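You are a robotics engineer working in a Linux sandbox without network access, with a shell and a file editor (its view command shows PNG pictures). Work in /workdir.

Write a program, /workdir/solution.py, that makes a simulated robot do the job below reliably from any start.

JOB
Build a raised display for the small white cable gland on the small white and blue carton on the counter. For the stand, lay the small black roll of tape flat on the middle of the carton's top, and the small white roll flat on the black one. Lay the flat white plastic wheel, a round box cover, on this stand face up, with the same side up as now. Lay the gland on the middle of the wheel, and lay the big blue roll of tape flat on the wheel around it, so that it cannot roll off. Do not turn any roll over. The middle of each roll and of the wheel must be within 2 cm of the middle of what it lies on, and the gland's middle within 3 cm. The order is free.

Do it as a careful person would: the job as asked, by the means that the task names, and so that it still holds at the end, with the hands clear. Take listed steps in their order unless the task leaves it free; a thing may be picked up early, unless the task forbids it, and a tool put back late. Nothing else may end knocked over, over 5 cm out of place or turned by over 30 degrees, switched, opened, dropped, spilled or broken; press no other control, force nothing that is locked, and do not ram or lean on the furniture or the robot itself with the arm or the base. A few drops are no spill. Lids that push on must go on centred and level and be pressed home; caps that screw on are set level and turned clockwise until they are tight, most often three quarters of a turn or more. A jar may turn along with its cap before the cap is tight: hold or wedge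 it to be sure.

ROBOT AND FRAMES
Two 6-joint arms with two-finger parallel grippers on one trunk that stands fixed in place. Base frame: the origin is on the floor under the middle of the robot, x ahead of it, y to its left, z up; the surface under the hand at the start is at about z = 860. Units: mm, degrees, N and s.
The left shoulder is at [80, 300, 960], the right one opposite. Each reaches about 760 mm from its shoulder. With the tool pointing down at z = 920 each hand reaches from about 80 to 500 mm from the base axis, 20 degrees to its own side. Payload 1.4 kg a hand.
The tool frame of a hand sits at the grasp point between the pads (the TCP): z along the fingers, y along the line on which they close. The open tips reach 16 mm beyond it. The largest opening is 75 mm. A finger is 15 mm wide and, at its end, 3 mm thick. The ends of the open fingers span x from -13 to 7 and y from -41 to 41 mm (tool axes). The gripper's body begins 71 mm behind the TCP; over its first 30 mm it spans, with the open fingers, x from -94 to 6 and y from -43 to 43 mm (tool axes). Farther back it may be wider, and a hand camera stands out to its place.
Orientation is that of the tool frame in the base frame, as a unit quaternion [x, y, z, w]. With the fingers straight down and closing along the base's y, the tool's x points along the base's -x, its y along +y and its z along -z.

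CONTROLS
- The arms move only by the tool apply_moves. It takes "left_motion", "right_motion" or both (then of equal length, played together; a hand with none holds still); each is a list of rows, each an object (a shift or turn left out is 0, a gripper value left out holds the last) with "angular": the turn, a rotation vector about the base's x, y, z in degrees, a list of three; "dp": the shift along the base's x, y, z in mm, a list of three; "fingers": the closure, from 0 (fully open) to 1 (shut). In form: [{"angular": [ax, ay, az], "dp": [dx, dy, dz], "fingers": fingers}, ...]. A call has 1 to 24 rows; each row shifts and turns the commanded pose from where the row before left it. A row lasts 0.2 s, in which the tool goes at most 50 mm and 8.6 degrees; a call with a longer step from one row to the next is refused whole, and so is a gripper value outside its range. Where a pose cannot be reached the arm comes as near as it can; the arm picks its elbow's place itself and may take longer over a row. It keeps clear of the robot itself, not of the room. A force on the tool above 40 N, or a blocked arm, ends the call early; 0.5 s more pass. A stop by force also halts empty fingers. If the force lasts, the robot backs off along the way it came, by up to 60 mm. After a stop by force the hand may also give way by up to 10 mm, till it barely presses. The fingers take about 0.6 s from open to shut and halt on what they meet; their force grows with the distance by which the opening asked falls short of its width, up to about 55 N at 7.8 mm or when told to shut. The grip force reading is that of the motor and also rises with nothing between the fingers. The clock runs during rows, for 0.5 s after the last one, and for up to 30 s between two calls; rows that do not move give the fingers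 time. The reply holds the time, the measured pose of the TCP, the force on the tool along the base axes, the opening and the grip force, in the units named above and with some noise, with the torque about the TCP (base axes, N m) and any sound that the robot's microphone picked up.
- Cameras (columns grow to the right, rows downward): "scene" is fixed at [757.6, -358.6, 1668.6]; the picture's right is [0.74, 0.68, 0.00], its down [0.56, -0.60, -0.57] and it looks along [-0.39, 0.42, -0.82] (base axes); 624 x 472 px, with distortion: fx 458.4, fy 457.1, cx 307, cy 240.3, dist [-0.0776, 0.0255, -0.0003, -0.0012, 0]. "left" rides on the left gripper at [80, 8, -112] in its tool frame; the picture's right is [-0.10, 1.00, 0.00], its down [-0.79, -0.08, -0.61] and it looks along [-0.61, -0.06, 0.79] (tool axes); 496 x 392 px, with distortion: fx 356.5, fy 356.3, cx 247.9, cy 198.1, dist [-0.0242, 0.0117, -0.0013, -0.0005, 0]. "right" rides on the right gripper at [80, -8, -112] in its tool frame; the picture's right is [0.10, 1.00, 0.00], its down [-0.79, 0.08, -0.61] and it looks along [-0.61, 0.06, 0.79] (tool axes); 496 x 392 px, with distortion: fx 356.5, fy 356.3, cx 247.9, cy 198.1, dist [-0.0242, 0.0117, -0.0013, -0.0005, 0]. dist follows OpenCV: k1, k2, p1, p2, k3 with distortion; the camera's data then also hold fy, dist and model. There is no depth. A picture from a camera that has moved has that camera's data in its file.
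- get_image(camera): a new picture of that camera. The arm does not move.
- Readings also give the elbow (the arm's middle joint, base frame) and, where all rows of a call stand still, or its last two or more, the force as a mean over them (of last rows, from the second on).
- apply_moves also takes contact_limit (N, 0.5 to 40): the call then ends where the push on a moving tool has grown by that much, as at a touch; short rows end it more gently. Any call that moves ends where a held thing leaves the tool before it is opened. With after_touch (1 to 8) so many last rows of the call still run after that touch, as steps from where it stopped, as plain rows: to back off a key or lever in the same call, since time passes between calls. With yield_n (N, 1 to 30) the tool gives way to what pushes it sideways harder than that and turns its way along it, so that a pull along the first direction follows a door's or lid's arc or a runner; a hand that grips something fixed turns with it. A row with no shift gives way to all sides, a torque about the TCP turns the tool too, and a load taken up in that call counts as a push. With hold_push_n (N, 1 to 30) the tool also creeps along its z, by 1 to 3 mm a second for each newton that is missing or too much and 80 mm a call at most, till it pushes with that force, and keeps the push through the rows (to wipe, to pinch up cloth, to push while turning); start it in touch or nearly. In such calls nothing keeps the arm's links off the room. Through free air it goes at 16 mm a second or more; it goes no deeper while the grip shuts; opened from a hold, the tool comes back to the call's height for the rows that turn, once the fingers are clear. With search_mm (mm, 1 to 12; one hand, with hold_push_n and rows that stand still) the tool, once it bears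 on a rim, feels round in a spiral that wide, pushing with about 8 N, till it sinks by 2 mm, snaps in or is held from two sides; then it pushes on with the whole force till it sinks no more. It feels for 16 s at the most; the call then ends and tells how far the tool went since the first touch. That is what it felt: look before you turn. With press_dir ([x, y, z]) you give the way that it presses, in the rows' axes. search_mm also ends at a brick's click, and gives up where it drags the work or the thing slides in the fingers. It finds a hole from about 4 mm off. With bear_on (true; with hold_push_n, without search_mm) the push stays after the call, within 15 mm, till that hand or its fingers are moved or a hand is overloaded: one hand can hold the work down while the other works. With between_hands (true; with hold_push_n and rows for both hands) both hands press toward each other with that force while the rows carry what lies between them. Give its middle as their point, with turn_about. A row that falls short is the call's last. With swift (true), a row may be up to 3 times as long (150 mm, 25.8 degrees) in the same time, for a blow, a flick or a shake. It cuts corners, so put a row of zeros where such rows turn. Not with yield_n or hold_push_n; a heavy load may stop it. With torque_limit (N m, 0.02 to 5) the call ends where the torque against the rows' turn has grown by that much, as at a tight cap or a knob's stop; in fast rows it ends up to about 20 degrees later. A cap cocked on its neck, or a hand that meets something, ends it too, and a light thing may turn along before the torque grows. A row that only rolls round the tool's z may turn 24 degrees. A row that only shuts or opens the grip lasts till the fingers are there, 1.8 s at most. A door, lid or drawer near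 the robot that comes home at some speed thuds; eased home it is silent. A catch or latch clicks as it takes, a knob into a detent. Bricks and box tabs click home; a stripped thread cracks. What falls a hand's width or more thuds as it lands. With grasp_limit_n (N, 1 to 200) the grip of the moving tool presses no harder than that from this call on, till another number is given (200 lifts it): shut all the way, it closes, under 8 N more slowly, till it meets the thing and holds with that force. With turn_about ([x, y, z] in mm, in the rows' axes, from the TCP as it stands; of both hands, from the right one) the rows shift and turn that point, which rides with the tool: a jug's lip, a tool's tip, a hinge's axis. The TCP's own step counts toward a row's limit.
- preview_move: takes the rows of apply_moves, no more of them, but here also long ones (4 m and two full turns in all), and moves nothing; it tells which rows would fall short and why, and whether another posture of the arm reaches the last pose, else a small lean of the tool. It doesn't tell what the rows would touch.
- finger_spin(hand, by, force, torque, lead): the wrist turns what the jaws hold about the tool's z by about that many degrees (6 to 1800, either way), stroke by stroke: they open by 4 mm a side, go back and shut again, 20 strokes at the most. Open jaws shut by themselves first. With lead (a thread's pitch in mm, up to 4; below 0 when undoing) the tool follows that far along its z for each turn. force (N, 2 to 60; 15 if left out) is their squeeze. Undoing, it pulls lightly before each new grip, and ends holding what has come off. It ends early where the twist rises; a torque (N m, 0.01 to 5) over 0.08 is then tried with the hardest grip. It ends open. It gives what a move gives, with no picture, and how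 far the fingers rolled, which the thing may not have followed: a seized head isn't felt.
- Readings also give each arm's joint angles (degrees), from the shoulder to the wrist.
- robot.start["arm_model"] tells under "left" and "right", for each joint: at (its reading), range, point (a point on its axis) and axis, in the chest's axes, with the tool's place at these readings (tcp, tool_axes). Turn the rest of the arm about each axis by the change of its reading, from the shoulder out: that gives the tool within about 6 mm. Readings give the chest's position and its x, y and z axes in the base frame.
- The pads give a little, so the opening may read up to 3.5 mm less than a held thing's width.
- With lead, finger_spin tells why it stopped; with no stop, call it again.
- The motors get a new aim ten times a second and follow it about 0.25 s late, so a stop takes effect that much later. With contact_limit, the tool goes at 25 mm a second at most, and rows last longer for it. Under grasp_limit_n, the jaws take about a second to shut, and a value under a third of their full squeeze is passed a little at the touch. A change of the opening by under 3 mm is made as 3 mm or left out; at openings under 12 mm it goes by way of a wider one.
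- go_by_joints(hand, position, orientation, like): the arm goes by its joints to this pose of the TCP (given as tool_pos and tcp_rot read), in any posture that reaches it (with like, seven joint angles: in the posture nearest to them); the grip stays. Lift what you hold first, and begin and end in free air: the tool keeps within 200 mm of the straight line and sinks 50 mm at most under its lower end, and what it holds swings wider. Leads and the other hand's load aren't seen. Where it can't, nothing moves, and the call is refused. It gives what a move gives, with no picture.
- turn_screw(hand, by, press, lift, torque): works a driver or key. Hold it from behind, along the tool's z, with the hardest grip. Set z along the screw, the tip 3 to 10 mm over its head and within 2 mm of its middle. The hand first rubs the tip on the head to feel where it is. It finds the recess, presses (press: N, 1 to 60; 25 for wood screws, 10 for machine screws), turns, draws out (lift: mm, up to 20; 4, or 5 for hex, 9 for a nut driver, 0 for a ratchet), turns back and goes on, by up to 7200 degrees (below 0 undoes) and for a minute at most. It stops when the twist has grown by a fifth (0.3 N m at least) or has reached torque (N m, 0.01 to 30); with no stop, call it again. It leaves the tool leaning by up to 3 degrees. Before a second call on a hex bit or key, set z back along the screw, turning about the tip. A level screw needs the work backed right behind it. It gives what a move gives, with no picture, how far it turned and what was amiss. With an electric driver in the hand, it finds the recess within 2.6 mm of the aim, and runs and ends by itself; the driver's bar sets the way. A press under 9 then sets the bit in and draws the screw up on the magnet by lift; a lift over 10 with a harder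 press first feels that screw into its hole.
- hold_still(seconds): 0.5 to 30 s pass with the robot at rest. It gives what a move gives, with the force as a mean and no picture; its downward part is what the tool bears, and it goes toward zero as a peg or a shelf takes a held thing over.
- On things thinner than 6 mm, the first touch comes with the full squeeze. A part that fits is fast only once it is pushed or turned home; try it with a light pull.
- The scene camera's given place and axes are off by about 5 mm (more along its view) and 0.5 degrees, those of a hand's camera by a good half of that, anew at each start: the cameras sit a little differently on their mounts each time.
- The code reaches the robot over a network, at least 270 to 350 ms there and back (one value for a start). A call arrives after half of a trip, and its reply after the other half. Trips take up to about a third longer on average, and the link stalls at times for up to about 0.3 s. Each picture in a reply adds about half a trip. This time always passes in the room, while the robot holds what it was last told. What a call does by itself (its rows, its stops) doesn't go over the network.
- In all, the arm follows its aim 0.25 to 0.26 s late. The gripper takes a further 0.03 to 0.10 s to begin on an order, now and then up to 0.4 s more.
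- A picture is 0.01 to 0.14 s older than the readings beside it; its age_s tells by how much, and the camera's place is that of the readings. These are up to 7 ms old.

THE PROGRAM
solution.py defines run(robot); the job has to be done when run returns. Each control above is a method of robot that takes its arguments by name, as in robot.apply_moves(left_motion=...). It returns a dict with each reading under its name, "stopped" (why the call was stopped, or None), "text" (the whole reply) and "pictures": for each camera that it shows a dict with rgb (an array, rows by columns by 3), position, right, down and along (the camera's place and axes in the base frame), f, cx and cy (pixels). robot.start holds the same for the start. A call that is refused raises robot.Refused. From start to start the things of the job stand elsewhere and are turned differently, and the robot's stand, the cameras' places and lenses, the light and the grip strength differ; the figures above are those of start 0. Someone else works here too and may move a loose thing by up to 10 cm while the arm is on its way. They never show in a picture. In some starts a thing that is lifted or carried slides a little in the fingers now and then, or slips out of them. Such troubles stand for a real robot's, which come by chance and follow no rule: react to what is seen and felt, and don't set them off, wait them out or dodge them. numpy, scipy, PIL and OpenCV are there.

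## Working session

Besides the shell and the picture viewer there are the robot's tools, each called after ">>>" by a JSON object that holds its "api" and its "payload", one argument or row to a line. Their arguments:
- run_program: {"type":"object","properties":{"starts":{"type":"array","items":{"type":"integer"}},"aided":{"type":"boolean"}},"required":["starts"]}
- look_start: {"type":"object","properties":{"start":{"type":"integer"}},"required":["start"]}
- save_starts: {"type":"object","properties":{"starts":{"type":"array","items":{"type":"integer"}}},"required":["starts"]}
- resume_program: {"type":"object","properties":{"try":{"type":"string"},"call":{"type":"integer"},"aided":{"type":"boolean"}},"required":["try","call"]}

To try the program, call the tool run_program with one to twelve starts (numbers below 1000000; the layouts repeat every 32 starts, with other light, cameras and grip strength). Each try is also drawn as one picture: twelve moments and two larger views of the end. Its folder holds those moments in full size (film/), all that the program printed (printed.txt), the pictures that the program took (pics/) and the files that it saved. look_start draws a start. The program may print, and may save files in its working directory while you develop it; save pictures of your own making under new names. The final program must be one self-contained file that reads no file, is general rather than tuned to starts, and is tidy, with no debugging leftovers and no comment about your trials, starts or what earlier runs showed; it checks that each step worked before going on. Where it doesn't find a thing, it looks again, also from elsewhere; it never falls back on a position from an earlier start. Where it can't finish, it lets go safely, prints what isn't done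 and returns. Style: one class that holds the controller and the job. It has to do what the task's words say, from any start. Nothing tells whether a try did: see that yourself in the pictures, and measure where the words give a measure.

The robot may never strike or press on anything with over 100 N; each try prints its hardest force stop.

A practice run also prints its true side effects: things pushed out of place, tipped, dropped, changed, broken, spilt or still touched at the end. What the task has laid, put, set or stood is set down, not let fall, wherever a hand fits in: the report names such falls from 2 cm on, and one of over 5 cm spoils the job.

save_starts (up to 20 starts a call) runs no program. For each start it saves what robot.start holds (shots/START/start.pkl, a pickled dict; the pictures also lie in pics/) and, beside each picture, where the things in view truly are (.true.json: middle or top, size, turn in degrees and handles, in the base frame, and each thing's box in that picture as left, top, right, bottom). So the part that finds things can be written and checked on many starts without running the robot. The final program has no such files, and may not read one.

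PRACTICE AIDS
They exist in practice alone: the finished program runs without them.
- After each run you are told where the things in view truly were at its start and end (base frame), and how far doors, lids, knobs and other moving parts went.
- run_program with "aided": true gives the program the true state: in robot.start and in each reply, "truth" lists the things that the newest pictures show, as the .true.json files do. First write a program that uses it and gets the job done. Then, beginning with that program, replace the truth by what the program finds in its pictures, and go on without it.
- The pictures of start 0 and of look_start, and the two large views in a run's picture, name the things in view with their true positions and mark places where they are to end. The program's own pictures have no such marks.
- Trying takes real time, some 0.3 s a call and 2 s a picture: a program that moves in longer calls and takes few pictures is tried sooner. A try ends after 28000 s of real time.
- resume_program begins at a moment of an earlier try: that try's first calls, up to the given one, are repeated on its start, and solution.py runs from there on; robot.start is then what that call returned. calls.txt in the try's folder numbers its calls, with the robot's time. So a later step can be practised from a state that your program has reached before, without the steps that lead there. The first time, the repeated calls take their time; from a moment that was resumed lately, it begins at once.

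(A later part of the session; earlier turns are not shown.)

```bash
cd /workdir; cat dev/a_geo.py
```

```text
"""Builds a raised display on the carton: black roll, white roll, wheel, blue roll and cable gland.

The things are found by fitting their known shapes to the edges in the pictures. One Kalman filter holds their
poses together with the errors of the cameras and of the arms, so every picture also calibrates the robot.
Units are mm, degrees and N; poses are 4 x 4 matrices in the base frame.
"""
import re
from itertools import product
from types import SimpleNamespace as Record

import cv2
import numpy as np
from numpy.linalg import inv, norm
from scipy.spatial.transform import Rotation

COUNTER = 860.0
UP = np.array([0.0, 0.0, 1.0])
SIDE = {'left': 1, 'right': -1}

CARTON, BLACK, WHITE, WHEEL = 'carton', 'black roll', 'white roll', 'wheel'
BLUE, GLAND, EDGE = 'blue roll', 'gland', "counter's edge"
BASE_OF = {BLACK: CARTON, WHITE: BLACK, WHEEL: WHITE, BLUE: WHEEL, GLAND: WHEEL}
SEARCH_ORDER = (EDGE, BLUE, BLACK, CARTON, WHITE, WHEEL, GLAND)
LONG = (CARTON, GLAND)
SHAPE = {
    CARTON: Record(radius=65.0, half=30.0, colour='pale', box=np.array([55.0, 35.0, 30.0]), band=19.0),
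    BLACK: Record(radius=31.0, half=9.5, colour='dark', bevel=0.0, bore=17.0, core=20.0),
    WHITE: Record(radius=31.0, half=9.5, colour='pale', bevel=0.0, bore=17.0, core=20.0),
    WHEEL: Record(radius=58.0, half=3.5, colour='pale', bevel=2.0, bore=0.0, core=0.0),
    BLUE: Record(radius=56.0, half=12.5, colour='blue', bevel=0.0, bore=38.0, core=41.0),
    GLAND: Record(radius=30.0, half=9.5, colour='pale'),
    EDGE: Record(radius=0.0, half=0.0, colour='pale'),
}
# The gland along its own x: its cylinders (radius, from, to) and the rims of its ends (radius, place, bore).
GLAND_PARTS = ((8.6, -29.0, -16.5), (8.8, -13.0, 13.0), (10.4, 13.3, 28.5))
GLAND_ENDS = ((7.5, -30.8, 3.7), (10.3, 28.5, 8.0))
# The corners of a finger's inner and outer outline in the tool frame, with y counted from the pad.
FINGER_OUTLINES = np.array([[(-40.6, 0.0, -35.9), (-16.7, 0.0, 1.6), (-4.3, 0.0, 15.2)],
                            [(10.7, 15.9, -43.6), (9.1, 5.95, -15.3), (7.4, 1.7, 16.2)]])
GOOD_FIT, PROVING_FIT, CLEAR_FIT = 0.42, 0.6, 0.75

# How each thing is held: the opening on the way to it, the squeeze, the openings that tell that it is held,
# how much wider the fingers go to release it and how far it may lean as it is set down.
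OPEN = 75.0
GRIP = {
    BLACK: Record(opening=OPEN, force=30.0, held=(52.0, 66.0), release=OPEN, lean=12),
    WHITE: Record(opening=OPEN, force=30.0, held=(52.0, 66.0), release=OPEN, lean=12),
    WHEEL: Record(opening=56.0, force=25.0, held=(2.5, 16.0), release=32.0, lean=0),
    BLUE: Record(opening=46.0, force=40.0, held=(12.0, 32.0), release=20.0, lean=3),
    GLAND: Record(opening=44.0, force=25.0, held=(10.0, 23.0), release=12.0, lean=18),
}
# How much more a thing may lean once it is in the hand, where it may have slid.
SLID_LEAN = 9
HOVER = 35.0
MOST_MOVES, MOST_SETBACKS = 26, 10
# What it costs to set a thing down on the counter on its way, in the units of the planner's other costs.
DETOUR = 9.0
# Nearer to the carton's middle than this, a thing can't be lifted safely past the wheel on the stand.
CROWDING = {BLUE: 135.0, GLAND: 130.0}
# How far a command may lead the arm: in all, and more than it did when a correction began.
MOST_LEAD = np.array([16.0, 16.0, 22.0, 4.0, 4.0, 4.0])
MORE_LEAD = np.array([12.0, 12.0, 15.0, 3.0, 3.0, 3.0])
# How far inside the counter's edge the wheel's middle lies for the pinch, and how far the fingers reach over its rim.
WHEEL_INSET, WHEEL_BITE = 21.0, 19.0
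# The joint angles at which an arm is out of the scene camera's way.
PARK = np.array([-45.0, -5.0, 100.0, 65.0, 90.0, 0.0])

# The hand's shape for clearance checks: cuts through a finger (from x, to x, thickness, z), points on it (y counted
# from the pad) and balls (x, y, z, radius).
FINGER_SECTIONS = ((-5, 6, 2.5, 16), (-10, 7, 4, 9), (-17, 7, 6, 0), (-22, 8, 7.5, -8), (-27, 8, 10, -15),
                   (-33, 8, 13, -22), (-41, 8, 16, -30), (-53, 8, 20, -39), (-72, 8, 24, -48), (-91, 8, 24, -55),
                   (-91, 8, 24, -66))
FINGER_POINTS = np.array([point for back, front, thick, z in FINGER_SECTIONS for point in [(back, 0, z), (front, 0, z)]
                          + [(x, thick, z) for x in np.linspace(back, front, (front - back) // 20 + 2)]])
HAND_BALLS = np.array([(x, y, z, 0.0) for x, y, z in product(range(6, -95, -20), (-43, -15, 15, 43), (-71, -86))
                       if x in (6, -94) or abs(y) == 43] + [(-78, 0, -100, 16), (-44, 0, -105, 34), (-44, 0, -135, 34)]
                      + [(x, x / 10, -126 + x / 10, 7) for x in (5, 25, 45, 65)] + [(84, 8, -116, 15)])
TRUNK = ('box', np.array([[1, 0, 0, -60], [0, 1, 0, 0], [0, 0, 1, -840], [0, 0, 0, 1.0]]), (130.0, 420.0, 30.0))

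JOINT_LOW = np.array([-140, -80, 24, -86, 8, -114])
JOINT_HIGH = np.array([160, 110, 168, 86, 172, 114])
UPPER_ARM, FOREARM, WRIST, ELBOW_BEND = 264.0, 252.25, 74.0, 13.76
WRIST_TO_TCP = np.array([44.0, 0.0, 166.3])

# Spread of each arm's errors: joint zeros, tool shift, sag, base shift, link lengths, base tilt, camera mount
# and the play that changes as the arm moves.
PLAY = np.array([1.2, 1.2, 1.2, 0.25, 0.25, 0.25])
ARM_SPREAD = np.r_[[2.0] * 6, [3.0] * 3, 0.1, 0.15, 0.5, 6.0, 4.0, 3.0, 2.0, 2.0, 0.5, 0.5, [3.0] * 3, [0.3] * 3, PLAY]
SCENE_SPREAD = np.array([7.0, 7.0, 9.0, 0.6, 0.6, 0.6])

# The plan view of the counter in which things are searched.
CELL = 2.0
PLAN_X, PLAN_Y = np.meshgrid(np.arange(230.0, 900.0, CELL), np.arange(-560.0, 560.0, CELL))


def turn(x=0.0, y=0.0, z=0.0):
    return cv2.Rodrigues(np.radians([x, y, z]))[0]


def frame(position, axes=np.eye(3)):
    pose = np.eye(4)
    pose[:3, :3], pose[:3, 3] = axes, position
    return pose


def nudge(pose, step):
    """Shifts a pose by step[:3] and turns it about its own origin by step[3:]."""
    return frame(pose[:3, 3] + step[:3], turn(*step[3:]) @ pose[:3, :3])


def shifted(pose, shift):
    return frame(pose[:3, 3] + shift, pose[:3, :3])


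def apart(pose, origin):
    """The step that nudges origin into pose."""
    twist = cv2.Rodrigues(pose[:3, :3] @ origin[:3, :3].T)[0].ravel()
    return np.r_[pose[:3, 3] - origin[:3, 3], np.degrees(twist)]


def carry(pose, points):
    return points @ pose[:3, :3].T + pose[:3, 3]


def bearing(vector):
    return np.degrees(np.arctan2(vector[1], vector[0]))


def towards(heading):
    return turn(z=heading)[:, 0]


def attitude(heading, pitch, roll=0.0):
    """Tool axes for fingers that point along heading and pitch degrees below the level."""
    return turn(z=heading) @ turn(y=90.0 + pitch) @ turn(z=roll)


def shoulder(arm):
    return np.array([60.0, 300.0 * SIDE[arm], 960.0])


def links(arm, joints):
    """The shoulder, the elbow, the wrist's two joints and the tool pose at these joint angles."""
    swing = turn(z=-SIDE[arm] * joints[0])
    root = shoulder(arm) + 20.0 * swing[:, 0]
    elbow = root + UPPER_ARM * swing @ turn(y=joints[1])[:, 2]
    knuckle = elbow + FOREARM * swing @ turn(y=joints[1] + joints[2] - ELBOW_BEND)[:, 2]
    axes = swing @ turn(y=joints[1] + joints[2] + joints[3])
    wrist = knuckle + WRIST * axes[:, 2]
    axes = axes @ turn(x=-SIDE[arm] * (joints[4] - 90.0)) @ turn(z=-SIDE[arm] * joints[5])
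    return root, elbow, knuckle, wrist, frame(wrist + axes @ WRIST_TO_TCP, axes)


def joints_for(arm, pose):
    """Joint angles for a tool pose; the elbow is straight where the pose is too far."""
    wrist = pose[:3, 3] - pose[:3, :3] @ WRIST_TO_TCP - shoulder(arm)
    swing = bearing(wrist)
    axes = turn(z=-swing) @ pose[:3, :3]
    dip = (np.degrees(np.arctan2(axes[0, 2], axes[2, 2])) + 45.0) % 360.0 - 45.0
    yaw, roll = -np.degrees(np.arcsin(np.clip(axes[1, 2], -1, 1))), np.degrees(np.arctan2(axes[1, 0], axes[1, 1]))
    out = norm(wrist[:2]) - 20.0 - WRIST * np.sin(np.radians(dip))
    high = wrist[2] - WRIST * np.cos(np.radians(dip))
    bend = np.arccos(np.clip((out ** 2 + high ** 2 - UPPER_ARM ** 2 - FOREARM ** 2) / (2 * UPPER_ARM * FOREARM), -1, 1))
    lean = np.degrees(np.arctan2(out, high) - np.arctan2(FOREARM * np.sin(bend), UPPER_ARM + FOREARM * np.cos(bend)))
    elbow = np.degrees(bend) + ELBOW_BEND
    return np.array([-SIDE[arm] * swing, lean, elbow, dip - lean - elbow, 90.0 - SIDE[arm] * yaw, -SIDE[arm] * roll])


def joint_room(joints):
    return min((joints - JOINT_LOW).min(), (JOINT_HIGH - joints).min())


def drawn_in(arm, pose, elbow):
    """The pose, drawn in towards the shoulder till the elbow's angle is at least this."""
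    inward = -towards(bearing(pose[:3, 3] - shoulder(arm)))
    for _ in range(200):
        if joints_for(arm, pose)[2] >= elbow:
            break
        pose = shifted(pose, inward)
    return pose


def true_pose(arm, reading, error):
    """Where the tool really is when it is read at this pose, given the arm's errors."""
    joints = joints_for(arm, reading)
    *points, tool = links(arm, joints)
    root, elbow, knuckle = (norm((point - shoulder(arm))[:2]) / 100.0 for point in points[:3])
    hand = norm((carry(tool, np.array([-40.0, 0.0, -100.0])) - shoulder(arm))[:2]) / 100.0
    forearm_load = 0.5 * (knuckle - elbow)
    load = np.array([1.4 * (hand - root) + 2.0 * (elbow - root) + forearm_load,
                     1.4 * (hand - elbow) + forearm_load, 0.8 * (hand - knuckle)])
    root, elbow, knuckle, _, pose = links(arm, joints + error[:6] + np.r_[0.0, error[9:12] * load, 0.0, 0.0])
    pose = shifted(pose, pose[:3, :3] @ error[6:9] + error[12:15] + reading[:3, 3] - tool[:3, 3]
                   + error[15] * (elbow - root) / UPPER_ARM + error[16] * (knuckle - elbow) / FOREARM)
    tilt = turn(error[17], error[18])
    return nudge(frame(shoulder(arm) - tilt @ shoulder(arm), tilt) @ pose, error[25:31])


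def distance(points, solids):
    """Signed distance from each point to the nearest solid; a solid is (kind, inverse pose, size)."""
    nearest = np.full(points.shape[:-1], 1e3)
    for kind, into, size in solids:
        x, y, z = np.moveaxis(carry(into, points), -1, 0)
        if kind == 'box':
            beyond = [abs(x) - size[0], abs(y) - size[1], abs(z) - size[2]]
        elif kind == 'tube':
            radial = np.hypot(x, y)
            beyond = [np.maximum(radial - size[0], size[1] - radial if size[1] else -1e3), abs(z) - size[2]]
        else:
            out = abs(y) - size / 2
            beyond = [np.maximum(-out, out - np.maximum(5.5 - 0.2 * z, 3.5 - 0.42 * z)),
                      np.maximum(x - 8.0, 0.8 * (0.75 * z - 16.0 - x)), abs(z + 27.5) - 43.5]
        beyond = np.array(beyond)
        nearest = np.minimum(nearest, norm(np.maximum(beyond, 0), axis=0) + np.minimum(beyond.max(0), 0))
    return nearest


def solid_of(name, pose, filled=False):
    shape = SHAPE[name]
    if name == CARTON:
        return 'box', inv(pose), shape.box
    if name == EDGE:
        return 'box', inv(pose @ frame([400.0, 0.0, -400.0])), (400.0, 2000.0, 400.0)
    if name == GLAND:
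        return 'tube', inv(pose @ frame([0, 0, 0], turn(y=90.0))), (shape.half, 0.0, shape.radius)
    return 'tube', inv(pose), (shape.radius, 0.0 if filled else shape.bore, shape.half)


def rod(start, end, radius):
    axis = (end - start) / norm(end - start)
    axes = turn(z=bearing(axis)) @ turn(y=np.degrees(np.arccos(axis[2])))
    return 'tube', inv(frame((start + end) / 2, axes)), (radius, 0.0, norm(end - start) / 2 + radius / 2)


def circle(radius, height, count):
    angle = np.arange(count) * 2 * np.pi / count
    return np.c_[radius * np.cos(angle), radius * np.sin(angle), np.full(count, height)]


def underside(name):
    """Points round the lower rim of a thing, in its own frame."""
    shape = SHAPE[name]
    return circle(shape.radius, -shape.half, 20) * [1, shape.half / shape.radius if name == GLAND else 1, 1]


def line_curve(start, end, spacing, weight=1.0):
    start, end = np.array(start, float), np.array(end, float)
    count = int(np.clip(norm(end - start) / spacing, 2, 60))
    return np.linspace(start, end, count + 2)[1:-1], np.tile((end - start) / norm(end - start), (count, 1)), weight


def rim_curve(radius, height, eye, spacing, part='all', weight=1.0):
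    """A circle round z, or the part of it whose outside faces the eye ('near') or doesn't ('far')."""
    points = circle(radius, height, int(np.clip(2 * np.pi * radius / spacing, 12, 120)))
    near = points[:, :2] @ eye[:2] > radius ** 2
    points = points[{'all': near | ~near, 'near': near, 'far': ~near}[part]]
    return points, np.cross(UP, points) / radius, weight


def flank_curves(radius, low, high, eye, spacing):
    """The two lines on which a cylinder round z turns away from the eye."""
    if norm(eye[:2]) < 1.05 * radius:
        return []
    spread = np.degrees(np.arccos(radius / norm(eye[:2])))
    feet = [radius * towards(bearing(eye) + side * spread) for side in (-1, 1)]
    sparse = spacing * norm(eye) / norm(eye[:2])
    return [line_curve(foot + low * UP, foot + high * UP, sparse) for foot in feet if high - low > 2 * sparse]


def outline(name, eye, spacing):
    """The curves (points, tangents, weight) that a thing shows to an eye, and points on its plain faces."""
    shape = SHAPE[name]
    if name == EDGE:
        return [line_curve([0, y, -2], [0, y + 200, -2], spacing) for y in range(-400, 400, 200)], \
            np.linspace([15.0, -400.0, 0.0], [15.0, 400.0, 0.0], 60)
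    if name == CARTON:
        curves = []
        for axis, first, second in product(range(3), (-1, 1), (-1, 1)):
            side = np.roll([0, first, second], axis)
            if (side * eye > shape.box).any():
                middle, along = side * shape.box, np.eye(3)[axis] * shape.box
                curves.append(line_curve(middle - along, middle + along, spacing, 0.3 if side[2] < 0 else 1.0))
        if abs(eye[1]) > shape.box[1]:
            y = np.sign(eye[1]) * shape.box[1]
            curves.append(line_curve([-shape.box[0], y, shape.band], [shape.box[0], y, shape.band], spacing))
        return curves, np.array([[x, y, 30.0] for x, y in product(range(-48, 49, 12), (-28, -20, 20, 28))])
    if name == GLAND:
        lying = turn(y=88.0)
        eye = eye @ lying
        curves = [curve for part in GLAND_PARTS for curve in flank_curves(*part, eye, spacing)]
        curves.append(rim_curve(*GLAND_PARTS[-1][:2], eye, spacing, 'near', 0.7))
        for radius, end, bore in GLAND_ENDS:
            faced = eye[2] / end > 1
            curves.append(rim_curve(radius, end, eye, spacing, 'far' if faced else 'near'))
            if faced and abs(eye[2] - end) > 0.4 * norm(eye) and spacing < 2.5:
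                curves += [rim_curve(bore, end, eye, spacing), rim_curve(radius, end, eye, spacing, 'near', 0.5)]
        faces = np.linspace([0.0, 0.0, -24.0], [0.0, 0.0, 24.0], 12) + shape.half * towards(bearing(eye))
        return [(points @ lying.T, along @ lying.T, weight) for points, along, weight in curves], faces @ lying.T
    curves = flank_curves(shape.radius, -shape.half, shape.half, eye, spacing) if shape.bore else []
    faces = [rim_curve(shape.radius, 0.0, eye, 10.0, 'near')[0]] if shape.bore else [np.zeros((0, 3))]
    for end, bevel in ((-shape.half, 0.0), (shape.half, shape.bevel)):
        curves.append(rim_curve(shape.radius - bevel, end, eye, spacing, 'near', 0.5))
        if eye[2] / end > 1:
            steepness = abs(eye[2] - end) / norm(eye)
            curves.append(rim_curve(shape.radius, end - bevel / 2, eye, spacing, 'far'))
            if shape.bore and steepness > 0.12:
                curves += [rim_curve(inner, end, eye, spacing, weight=0.5) for inner in (shape.bore, shape.core)]
            if steepness > 0.35:
                faces += [circle(shape.core + part * (shape.radius - shape.core), end, 16) for part in (0.35, 0.7)]
    return curves, np.vstack(faces)


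def project(view, points):
    """Pixels of points that are given in the camera's frame."""
    depth = np.maximum(points[..., 2], 1.0)
    x, y = np.clip(points[..., 0] / depth, -1.5, 1.5), np.clip(points[..., 1] / depth, -1.5, 1.5)
    k1, k2, p1, p2, k3 = view.dist
    r2 = x * x + y * y
    gain = 1 + r2 * (k1 + r2 * (k2 + r2 * k3))
    return np.stack([x * gain + 2 * p1 * x * y + p2 * (r2 + 2 * x * x),
                     y * gain + 2 * p2 * x * y + p1 * (r2 + 2 * y * y)], -1) * view.focal + view.centre


def inside(view, pixels):
    return ((pixels > 2) & (pixels < view.size - 3)).all(-1)


def sample(image, pixels, method=cv2.INTER_LINEAR):
    grid = pixels.reshape(len(pixels), -1, 2).astype(np.float32)
    return cv2.remap(image, grid, None, method).reshape(pixels.shape[:-1] + image.shape[2:])


def edge_tensor(channels, valid):
    """Per pixel: the edge energy in units of the noise, and its parts along the doubled angle of the edge's normal."""
    dx, dy = (cv2.Sobel(channels, -1, *order) for order in ((1, 0), (0, 1)))
    noise = np.median((dx * dx + dy * dy)[valid], axis=0) + 1e-6
    xx, xy, yy = ((part / noise).sum(-1) for part in (dx * dx, dx * dy, dy * dy))
    return np.dstack([xx + yy, xx - yy, 2 * xy]).astype(np.float32)


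def edge_field(tensor, knee=20.0):
    """The edges' direction with their strength saturated at one."""
    return tensor[..., 1:] / (tensor[..., :1] + knee)


def doubled(normals):
    return np.stack([normals[..., 0] ** 2 - normals[..., 1] ** 2, 2 * normals[..., 0] * normals[..., 1]], -1)


def make_view(camera, picture):
    rgb = cv2.GaussianBlur(picture['rgb'].astype(np.float32), (0, 0), 0.7) + 4.0
    light = rgb.mean(-1)
    tint = np.log(rgb[..., 2] / np.sqrt(rgb[..., 0] * rgb[..., 1]))
    lit = light > np.percentile(light, 55)
    usual = np.percentile(light, 75)
    tint = cv2.GaussianBlur(tint - np.median(tint[lit]), (0, 0), 0.6)
    channels = np.dstack([np.sqrt(light), tint * np.minimum(light / usual, 1.0)]).astype(np.float32)
    blue, dark = tint > 0.45, light < 0.48 * usual
    colours = {'blue': blue, 'dark': dark & ~blue, 'pale': (light > 0.36 * usual) & (abs(tint) < 0.3)}
    tensor = edge_tensor(channels, lit)
    axes = Rotation.from_matrix(np.transpose([picture['right'], picture['down'], picture['along']])).as_matrix()
    return Record(camera=camera, given=frame(picture['position'], axes), size=np.array(light.shape[::-1]),
                  focal=np.array([picture['f'], picture.get('fy', picture['f'])]), dist=picture.get('dist', [0] * 5),
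                  centre=np.array([picture['cx'], picture['cy']]), channels=channels, tensor=tensor,
                  field=edge_field(tensor), colours={name: mask.astype(np.float32) for name, mask in colours.items()})


def curve_pixels(view, model, pose):
    """The model's pixels, the normals there and how a nudge of the pose moves the pixels."""
    points = carry(pose, model.points)
    pixels = project(view, points)
    by_shift = np.stack([project(view, points + 0.1 * axis) - pixels for axis in np.eye(3)], -1) / 0.1
    by_turn = np.radians(np.cross((points - pose[:3, 3])[:, None], by_shift))
    along = np.einsum('nij,nj->ni', by_shift, model.tangents @ pose[:3, :3].T)
    normals = along[:, ::-1] * [-1, 1] / (norm(along, axis=1, keepdims=True) + 1e-9)
    return pixels, normals, np.concatenate([by_shift, by_turn], -1)


def nearest_edges(view, pixels, normals, span):
    """For each pixel the way along its normal to a near and strong edge, and how clear that edge is."""
    ways = np.arange(-span - 0.5, span + 0.6, 0.5)
    tensor = sample(view.tensor, pixels[:, None] + ways[:, None] * normals[:, None], cv2.INTER_CUBIC)
    aligned = (tensor[..., 1:] * doubled(normals)[:, None]).sum(-1)
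    strength = np.sqrt(np.maximum(tensor[..., 0] + aligned, 0))
    clear = np.clip(aligned / (abs(tensor[..., 0]) + 12.0), 0, 1)[:, 1:-1]
    before, at, after = strength[:, :-2], strength[:, 1:-1], strength[:, 2:]
    clear = clear * ((at > before) & (at >= after))
    best = np.arange(len(pixels)), (clear * at ** 0.3 * np.exp(-0.5 * (ways[1:-1] / span) ** 2)).argmax(1)
    bend = np.minimum(before[best] - 2 * at[best] + after[best], -1e-6)
    return ways[1:-1][best[1]] + np.clip(0.25 * (before[best] - after[best]) / bend, -0.5, 0.5), clear[best]


def pass_mark(fit):
    """The score from which a fit counts; the less of a thing is in view, the higher."""
    return GOOD_FIT + 0.2 * (1 - fit.share)


def likely_steps(view, model, pose, cover):
    """Tries a grid of steps within the pose's uncertainty; gives the best few and the grid's pitch in pixels."""
    pixels, normals, motion = curve_pixels(view, model, pose)
    root = np.linalg.cholesky(cover)
    _, sizes, modes = np.linalg.svd(np.einsum('ni,nij->nj', normals, motion) @ root, full_matrices=False)
    sizes = sizes / np.sqrt(len(pixels))
    pitch = 1.2
    while np.prod(2 * np.floor(3.3 * sizes / pitch) + 1) > 12000:
        pitch *= 1.1
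    axes = [np.arange(-(3.3 * size // pitch), 3.3 * size // pitch + 1) * pitch / max(size, 1e-6) for size in sizes]
    grid = np.stack(np.meshgrid(*axes), -1).reshape(-1, 6)
    grid = grid[norm(grid, axis=1) < 3.8]
    steps = grid @ modes @ root.T
    some = slice(None, None, len(pixels) // 100 + 1)
    field = cv2.GaussianBlur(view.field, (0, 0), 0.6 * pitch)
    found = sample(field, pixels[some] + np.einsum('nij,kj->kni', motion[some], steps, optimize=True))
    scores = (found * doubled(normals[some])).sum(-1) @ model.weights[some] * np.exp(-0.01 * (grid ** 2).sum(1))
    best = [norm(grid, axis=1).argmin()]
    while len(best) < 5 and np.isfinite(scores.max()):
        best.append(scores.argmax())
        scores[norm((grid - grid[best[-1]]) * sizes, axis=1) < 2.1 * pitch] = -np.inf
    return steps[best], pitch


def align(view, model, pose, step, mean, cover, spans):
    """Refines the step that lays the model on the picture's edges; gives it, its information and the edges' support."""
    blur = np.hypot(0.35, 0.25 * view.focal[0] / max(norm(pose[:3, 3]), 80.0))
    members = np.eye(model.curves.max() + 1)[model.curves]
    prior = np.diag(np.r_[np.zeros(6), np.full(members.shape[1], blur ** -2)])
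    prior[:6, :6] = inv(cover)
    for span in spans:
        pixels, normals, motion = curve_pixels(view, model, nudge(pose, step))
        ways, clear = nearest_edges(view, pixels, normals, span + blur)
        rows = np.c_[np.einsum('ni,nij->nj', normals, motion), members]
        change, spread = np.zeros(len(prior)), max(0.35 * span, blur, 0.7)
        for _ in range(4):
            trust = clear * model.weights / (spread ** 2 * (1 + ((ways - rows @ change) / (1.5 * spread)) ** 2) ** 2)
            information = rows.T @ (rows * trust[:, None])
            change = np.linalg.solve(information + prior, rows.T @ (trust * ways) + prior[:, :6] @ (mean - step))
        step = step + change[:6]
    agree = clear * np.exp(-((ways - rows[:, :6] @ change[:6]) / (1.0 + 1.5 * blur)) ** 2)
    coupling = information[:6, 6:]
    information = information[:6, :6] - coupling @ np.linalg.solve((information + prior)[6:, 6:], coupling.T)
    return step, information, agree @ model.weights / model.weights.sum()
```

```bash
cd /workdir; cat dev/b_see.py
```

```text
class DisplayBuilder:
    def __init__(self, robot):
        self.robot = robot
        self.reading, self.gap, self.origin = {}, {}, {}
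        self.slot = {'scene': np.arange(6)}
        for name, size in [(arm, len(ARM_SPREAD)) for arm in SIDE] + [(name, 6) for name in SEARCH_ORDER]:
            self.slot[name] = sum(map(len, self.slot.values())) + np.arange(size)
        spread = np.r_[SCENE_SPREAD, ARM_SPREAD, ARM_SPREAD, np.ones(6 * len(SEARCH_ORDER))]
        self.state, self.cover = np.zeros(len(spread)), np.diag(spread ** 2)
        self.things, self.obstacles, self.mirages = {}, [], []
        self.mounted, self.proven, self.handled = set(), set(), set()
        self.calibrated = False
        self.take_readings(robot.start)
        self.command = dict(self.reading)

    # ---------------------------------------------------------------- what is believed

    def take_readings(self, reply):
        for arm in SIDE:
            pose = frame(reply[arm + '_tool_pos'], Rotation.from_quat(reply[arm + '_tcp_rot']).as_matrix())
            moved = norm(apart(pose, self.reading.get(arm, pose)) * [1, 1, 1, 3, 3, 3])
            self.reading[arm], self.gap[arm] = pose, reply[arm + '_finger_gap']
            if moved > 1.0:
                play, kept = self.slot[arm][-6:], 0.97 * np.exp(-moved / 250.0)
                self.state[play] *= kept
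                self.cover[play] *= kept
                self.cover[:, play] *= kept
                self.cover[play, play] += (1 - kept ** 2) * PLAY ** 2

    def hand(self, arm, state=None):
        return true_pose(arm, self.reading[arm], (self.state if state is None else state)[self.slot[arm]])

    def camera(self, view, state=None):
        error = (self.state if state is None else state)[self.slot[view.camera]]
        if view.camera == 'scene':
            return view.given @ nudge(np.eye(4), error)
        return self.hand(view.camera, state) @ nudge(inv(self.reading[view.camera]) @ view.given, error[19:25])

    def pose(self, name, state=None):
        """The pose of a thing, or that of a hand where an arm is named."""
        if name in SIDE:
            return self.hand(name, state)
        thing = self.things[name]
        pose = nudge(thing.pose, (self.state if state is None else state)[self.slot[name]])
        return self.hand(thing.holder, state) @ pose if thing.holder else pose

    def middle(self, name):
        return self.pose(name)[:3, 3]

    def top(self, name):
        return self.middle(name)[2] + SHAPE[name].half

    def believe(self, name, pose, spread, holder=None):
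        """Starts afresh on a thing's pose, which is given in the holder's tool frame if it is held."""
        slot = self.slot[name]
        self.things[name] = Record(pose=pose, holder=holder, sure=True)
        self.state[slot], self.cover[slot], self.cover[:, slot] = 0.0, 0.0, 0.0
        self.cover[slot, slot] = np.square(spread)

    def believe_lying(self, name, middle, heading, floor, spread):
        spin = {CARTON: spread, GLAND: 2.5 * spread, EDGE: 1.0}.get(name, 0.0)
        pose = frame([middle[0], middle[1], floor + SHAPE[name].half], turn(z=heading if spin else 0.0))
        self.believe(name, pose, [spread, 0.01 if name == EDGE else spread, 0.3, 0.1, 0.1, spin])

    def solids(self, *but):
        return [solid_of(name, self.pose(name)) for name in self.things if name not in but]

    def room_for(self, name, points):
        """How much room a thing would have beside others at these points, which lie just above a level surface."""
        floor, least = points[..., 2].min(), {CARTON: 35.0, GLAND: SHAPE[GLAND].half}.get(name, SHAPE[name].radius)
        lying = [other for other in self.things if other != name and not self.things[other].holder]
        beside = [solid_of(other, self.pose(other), filled=name != GLAND) for other in lying
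                  if 0 < self.top(other) - floor < 2 * SHAPE[other].half]
        below = [solid_of(other, self.pose(other), filled=True) for other in lying if -6 < self.top(other) - floor < 0]
        return np.where(distance(points, below) < 9.0, distance(points, beside) - least, -1e3)

    def screens(self, view, name):
        """All that can stand between a camera and a thing."""
        solids = self.solids(name, EDGE)
        for arm in SIDE:
            tool = self.hand(arm)
            solids += [('fingers', inv(tool), self.gap[arm]), ('box', inv(tool @ frame([-44, 0, -86])), (52, 62, 24))]
            if arm != view.camera:
                chain = [*links(arm, joints_for(arm, tool))[:4], carry(tool, np.array([-44.0, 0.0, -110.0]))]
                solids += [rod(start, end, 42.0) for start, end in zip(chain, chain[1:])]
                solids.append(rod(chain[-1], carry(tool, np.array([85.0, 8.0 * SIDE[arm], -115.0])), 12.0))
        return solids

    # ---------------------------------------------------------------- seeing

    def visible(self, view, name, points):
        camera = self.camera(view)
        seen = inside(view, project(view, carry(inv(camera), points)))
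        if name not in SIDE and seen.any():
            rays = camera[:3, 3] - points[seen]
            lengths = norm(rays, axis=1)[:, None]
            ways = np.minimum(np.geomspace(3.0, 700.0, 56), lengths - 30.0)
            along = points[seen][:, None] + (ways / lengths)[..., None] * rays[:, None]
            seen[seen] = (distance(along, self.screens(view, name)) > np.minimum(0.04 * ways - 1.0, 4.0)).all(1)
        return seen

    def model(self, view, name):
        """The edge and face points of a thing that this view should show, or None if they are too few."""
        pose = self.pose(name)
        eye = carry(inv(pose), self.camera(view)[:3, 3])
        spacing = 2.5 * norm(eye) / view.focal[0]
        if name in SIDE:
            corners = np.vstack([(FINGER_OUTLINES + [0, self.gap[name] / 2, 0]) * [1, side, 1] for side in (-1, 1)])
            curves = [line_curve(*line[first:first + 2], spacing) for line in corners for first in (0, 1)]
            faces = np.zeros((0, 3))
        else:
            curves, faces = outline(name, eye, spacing)
        points, tangents = (np.vstack([curve[part] for curve in curves]) for part in (0, 1))
        index = np.repeat(np.arange(len(curves)), [len(curve[0]) for curve in curves])
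        weights = np.array([curve[2] for curve in curves])[index]
        seen, plain = np.split(self.visible(view, name, carry(pose, np.vstack([points, faces]))), [len(points)])
        plain &= distance(carry(pose, faces), self.solids(name, EDGE)) > 2.0
        share = weights[seen].sum() / weights.sum()
        if seen.sum() < 14 or share < 0.2:
            return None
        return Record(points=points[seen], tangents=tangents[seen], weights=weights[seen], curves=index[seen],
                      faces=faces[plain], share=share)

    def relative(self, view, name):
        """A thing's pose in the camera's frame and how it changes with the state."""
        def seen(state):
            return inv(self.camera(view, state)) @ self.pose(name, state)

        pose, slope = seen(self.state), np.zeros((6, len(self.state)))
        for part in {view.camera, name, name in self.things and self.things[name].holder or name}:
            for index in self.slot[part]:
                state = self.state.copy()
                state[index] += 0.1
                slope[:, index] = apart(seen(state), pose) / 0.1
        return pose, slope

    def fit(self, view, name):
        """Fits a thing to a view near its believed pose; gives the score and the updated belief, or None if hidden."""
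        start, step = self.state, None
        try:
            for _ in range(2):
                model = self.model(view, name)
                if model is None:
                    return None
                pose, slope = self.relative(view, name)
                jitter = np.hypot(0.3, 0.3 * norm(pose[:3, 3]) / view.focal[0])
                cover = slope @ self.cover @ slope.T + np.diag([jitter ** 2] * 3 + [0.1 ** 2] * 3)
                mean = slope @ (start - self.state)
                steps, pitch = likely_steps(view, model, pose, cover) if step is None else ([np.zeros(6)], 1.0)
                spans = 2 * pitch, 1.3 * pitch, 2.0, 1.5, 1.5
                tries = [align(view, model, pose, step, mean, cover, spans) for step in steps]
                surprises = [(step - mean) @ np.linalg.solve(cover, step - mean) for step, _, _ in tries]
                best = np.argmax([found[2] - 0.004 * surprise for found, surprise in zip(tries, surprises)])
                step, information, support = tries[best]
                gain = self.cover @ slope.T
                self.state = start + gain @ np.linalg.solve(cover, step - mean)
            colour = 1.0
            if len(model.faces) > 3:
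                pixels = project(view, carry(nudge(pose, step), model.faces))
                colour = min(1.0, 1.25 * sample(view.colours[SHAPE[name].colour], pixels).mean())
            shrink = gain @ np.linalg.solve(np.eye(6) + information @ cover, information) @ gain.T
            score = support * colour - 0.01 * max(surprises[best] - 20.0, 0.0)
            return Record(score=score, share=model.share, state=self.state, cover=self.cover - (shrink + shrink.T) / 2)
        finally:
            self.state = start

    def plan_view(self, view, image, height):
        """An image as seen from above on the level plane at this height, and the cells that it covers."""
        points = np.dstack([PLAN_X, PLAN_Y, np.full(PLAN_X.shape, height)])
        pixels = project(view, carry(inv(self.camera(view)), points))
        covered = cv2.erode(inside(view, pixels).astype(np.uint8), np.ones((3, 3))) > 0
        return sample(image, pixels), covered

    def candidates(self, view, name, floor):
        """Places and headings at which the thing's outline from above matches best, near its last place if any."""
        shape = SHAPE[name]
        height = floor + shape.half * (1 if name == GLAND else 2)
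        channels, covered = self.plan_view(view, view.channels, height)
        if covered.sum() < 500:
            return []
        field = edge_field(edge_tensor(channels, covered)) * covered[..., None]
        field = cv2.GaussianBlur(field, (0, 0), 0.7)
        colour = self.plan_view(view, view.colours[shape.colour], height)[0]
        curves, faces = outline(name, np.array([0.1, 0.0, 3000.0]), 3.0)
        points, tangents = (np.vstack([curve[part] for curve in curves]) for part in (0, 1))
        reach = int((abs(points[:, :2]).max() + 20.0) / CELL)

        def spread_over(image, places, values):
            kernel = np.zeros((2 * reach + 1, 2 * reach + 1), np.float32)
            cells = np.round(places[:, :2] / CELL).astype(int) + reach
            np.add.at(kernel, (cells[:, 1], cells[:, 0]), values / len(places))
            return cv2.filter2D(image, -1, kernel, borderType=cv2.BORDER_CONSTANT)

        headings = {CARTON: range(0, 180, 5), GLAND: range(0, 180, 10), EDGE: np.arange(-6, 6.1, 0.75)}.get(name, [0])
        scores = []
        for heading in headings:
            axes = turn(z=heading).T
            normals = -doubled(tangents @ axes)
            edges = sum(spread_over(field[..., part], points @ axes, normals[:, part]) for part in (0, 1))
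            scores.append(edges * spread_over(colour, faces @ axes, 1.0) ** 2)
            if name == GLAND:
                around = [faces + [0, y, 0] for y in (-17, 17)] + [circle(3, 0, 6) + [x, 0, 0] for x in (-44, 44)]
                whiteness = [spread_over(channels[..., 1], patch @ axes, 1.0) for patch in [faces] + around]
                scores[-1] *= np.clip((whiteness[0] - np.max(whiteness[1:], axis=0) - 0.02) / 0.03, 0, 1)
        best, score = np.argmax(scores, axis=0), np.max(scores, axis=0)
        if name == EDGE:
            # Lines on the cabinet's front and on the floor appear farther out, so the innermost one is the edge.
            score *= (abs(PLAN_Y) < CELL) & (PLAN_X > 260) & (PLAN_X < 560)
            score *= PLAN_X > PLAN_X[score >= 0.6 * score.max()].max() - 3 * CELL
        else:
            cells = np.dstack([PLAN_X, PLAN_Y, np.full(PLAN_X.shape, floor + 3.0)])[::2, ::2]
            free = self.room_for(name, cells) > -6.0
            score *= cv2.resize(free.astype(np.uint8), score.shape[::-1], interpolation=cv2.INTER_NEAREST)
        if name in self.things:
            score *= np.hypot(PLAN_X - self.middle(name)[0], PLAN_Y - self.middle(name)[1]) < 130.0
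        for mirage, (x, y, _) in self.mirages:
            if mirage == name and view.camera == 'scene':
                score *= np.hypot(PLAN_X - x, PLAN_Y - y) > 25.0
        found = []
        while len(found) < 3 and score.max() > max([0.06] + [0.55 * f[0] for f in found]):
            cell = np.unravel_index(score.argmax(), score.shape)
            found.append((score[cell], (PLAN_X[cell], PLAN_Y[cell]), headings[best[cell]]))
            score[np.hypot(PLAN_X - PLAN_X[cell], PLAN_Y - PLAN_Y[cell]) < 14] = 0
        return [(place, heading, floor) for _, place, heading in found]

    def adopt(self, view, name, places, least):
        """Tries a thing at other places and keeps the best of them if it scores at least that much."""
        kept = self.things.get(name), self.state, self.cover
        best, merit = None, 0.0
        for (place, heading, floor), flip in product(places, (0, 180) if name == GLAND else (0,)):
            self.state, self.cover = kept[1].copy(), kept[2].copy()
            self.believe_lying(name, place, heading + flip, floor, 3.0)
            fit = self.fit(view, name)
            in_view = fit and fit.share > (0.25 if name == EDGE else 0.4)
            if in_view and fit.score > least and fit.score * fit.share ** 0.3 > merit:
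                best, merit = (self.things[name], fit.state, fit.cover), fit.score * fit.share ** 0.3
        self.things[name], self.state, self.cover = best or kept
        if self.things[name] is None:
            del self.things[name]
        return best is not None

    def find(self, view, name, least):
        """Searches a view for a thing: on the counter and, once it has been handled, on the stand too."""
        floors = {COUNTER}
        if name in self.handled:
            floors |= {round(self.top(base)) for base in BASE_OF.values() if base != name and base in self.things
                       and not self.things[base].holder and self.top(base) > COUNTER + 40}
        places = [place for floor in floors for place in self.candidates(view, name, floor)]
        if not self.adopt(view, name, places, least):
            return False
        self.proven.discard(name)
        if name == EDGE:
            self.cover[self.slot[EDGE][0], self.slot[EDGE][0]] += 12.0 ** 2
        return True

    def loose_fit(self, view, name, fit):
        """Betters a doubtful fit by letting the thing have slid in the fingers or been nudged where it lies."""
        held, kept, slot = self.things[name].holder, self.cover, self.slot[name]
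        if fit.score > (CLEAR_FIT if held or fit.share > 0.75 else pass_mark(fit)) or not (held or fit.share > 0.45):
            return fit
        self.cover = kept.copy()
        self.cover[slot, slot] += np.square([6, 0.5, 6, 3, 7, 3] if held else [5, 5, 0, 0, 0, 5 * (name in LONG)])
        loose, self.cover = self.fit(view, name), kept
        better = loose and loose.score > max(fit.score, pass_mark(fit)) + 0.1
        return loose if better and (held or loose.share > 0.9 * fit.share) else fit

    def follow(self, view, name):
        """Updates a thing's pose from a view. Tells whether it was seen, and notes if it should have been."""
        thing, fit = self.things[name], self.fit(view, name)
        if name == EDGE and self.camera(view)[0, 3] < self.middle(EDGE)[0] + 10.0:
            return False
        if name == GLAND and fit and not thing.holder and view.camera in SIDE:
            pose = self.pose(name)
            here = pose[:3, 3], bearing(pose[:, 0]), pose[2, 3] - SHAPE[name].half
            if self.adopt(view, name, [here], max(fit.score + 0.08, GOOD_FIT)):
                return True
        if fit and name != EDGE:
            fit = self.loose_fit(view, name, fit)
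        in_view = fit and fit.share > (0.25 if name == EDGE else 0.5)
        if fit and fit.score > pass_mark(fit):
            self.state, self.cover, thing.sure = fit.state, fit.cover, True
            if view.camera in SIDE and fit.score > PROVING_FIT and in_view:
                self.proven.add(name)
            return True
        if in_view and not (name == EDGE and name in self.proven):
            thing.sure = False
        if not self.present(name) and not thing.holder:
            return self.find(view, name, max(GOOD_FIT, fit.score if fit else 0.0) + 0.1)
        return False

    def look(self, camera):
        """Takes a picture and learns from it all that it shows. The view's `seen` names those things."""
        view = make_view(camera, self.robot.get_image(camera=camera)['pictures'][camera])
        if camera in SIDE and camera not in self.mounted and self.gap[camera] > OPEN - 3:
            fit = self.fit(view, camera)
            if fit and fit.score > 0.6:
                self.state, self.cover = fit.state, fit.cover
                self.mounted.add(camera)
        first = {name: self.fit(view, name) for name in self.things if name != EDGE}
        order = sorted(first, key=lambda name: -first[name].score * first[name].share ** 0.5 if first[name] else 0)
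        view.seen = {name for name in order + [EDGE] if name in self.things and self.follow(view, name)}
        for name in SEARCH_ORDER:
            if name not in self.things and (EDGE in self.things or name == EDGE):
                view.seen |= {name} if self.find(view, name, GOOD_FIT + (0.0 if name == GLAND else 0.1)) else set()
        return view

    def map_obstacles(self, view):
        """Takes the dark patches on the counter that no known thing explains for boxes to keep clear of."""
        dark, covered = self.plan_view(view, view.colours['dark'], COUNTER + 20.0)
        dark = (dark > 0.5) & covered & (PLAN_X > self.middle(EDGE)[0] + 15.0)
        for name in self.things.keys() - {EDGE}:
            shape = SHAPE[name]
            rims = np.vstack([circle(shape.radius + 8.0, end * shape.half, 16) for end in (-1, 1)])
            pixels = project(view, carry(inv(self.camera(view)) @ self.pose(name), rims))
            hull = cv2.convexHull(pixels.astype(np.int32))
            covering = cv2.fillConvexPoly(np.zeros(view.size[::-1], np.uint8), hull, 1)
            dark &= self.plan_view(view, covering, COUNTER + 20.0)[0] == 0
        dark = cv2.morphologyEx(dark.astype(np.uint8), cv2.MORPH_CLOSE, np.ones((7, 7)))
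        self.obstacles = []
        for contour in cv2.findContours(dark, cv2.RETR_EXTERNAL, cv2.CHAIN_APPROX_SIMPLE)[0]:
            centre, size, angle = cv2.minAreaRect(contour)
            place = np.r_[np.array(centre) * CELL + [PLAN_X[0, 0], PLAN_Y[0, 0]], COUNTER]
            if cv2.contourArea(contour) * CELL ** 2 > 800 and self.visible(view, EDGE, place[None] + 20.0 * UP)[0]:
                half = np.array(size) * CELL / 2
                height = np.clip(half.min(), 25.0, 70.0)
                self.obstacles.append(('box', inv(frame(place, turn(z=angle))), (*half, height)))
```

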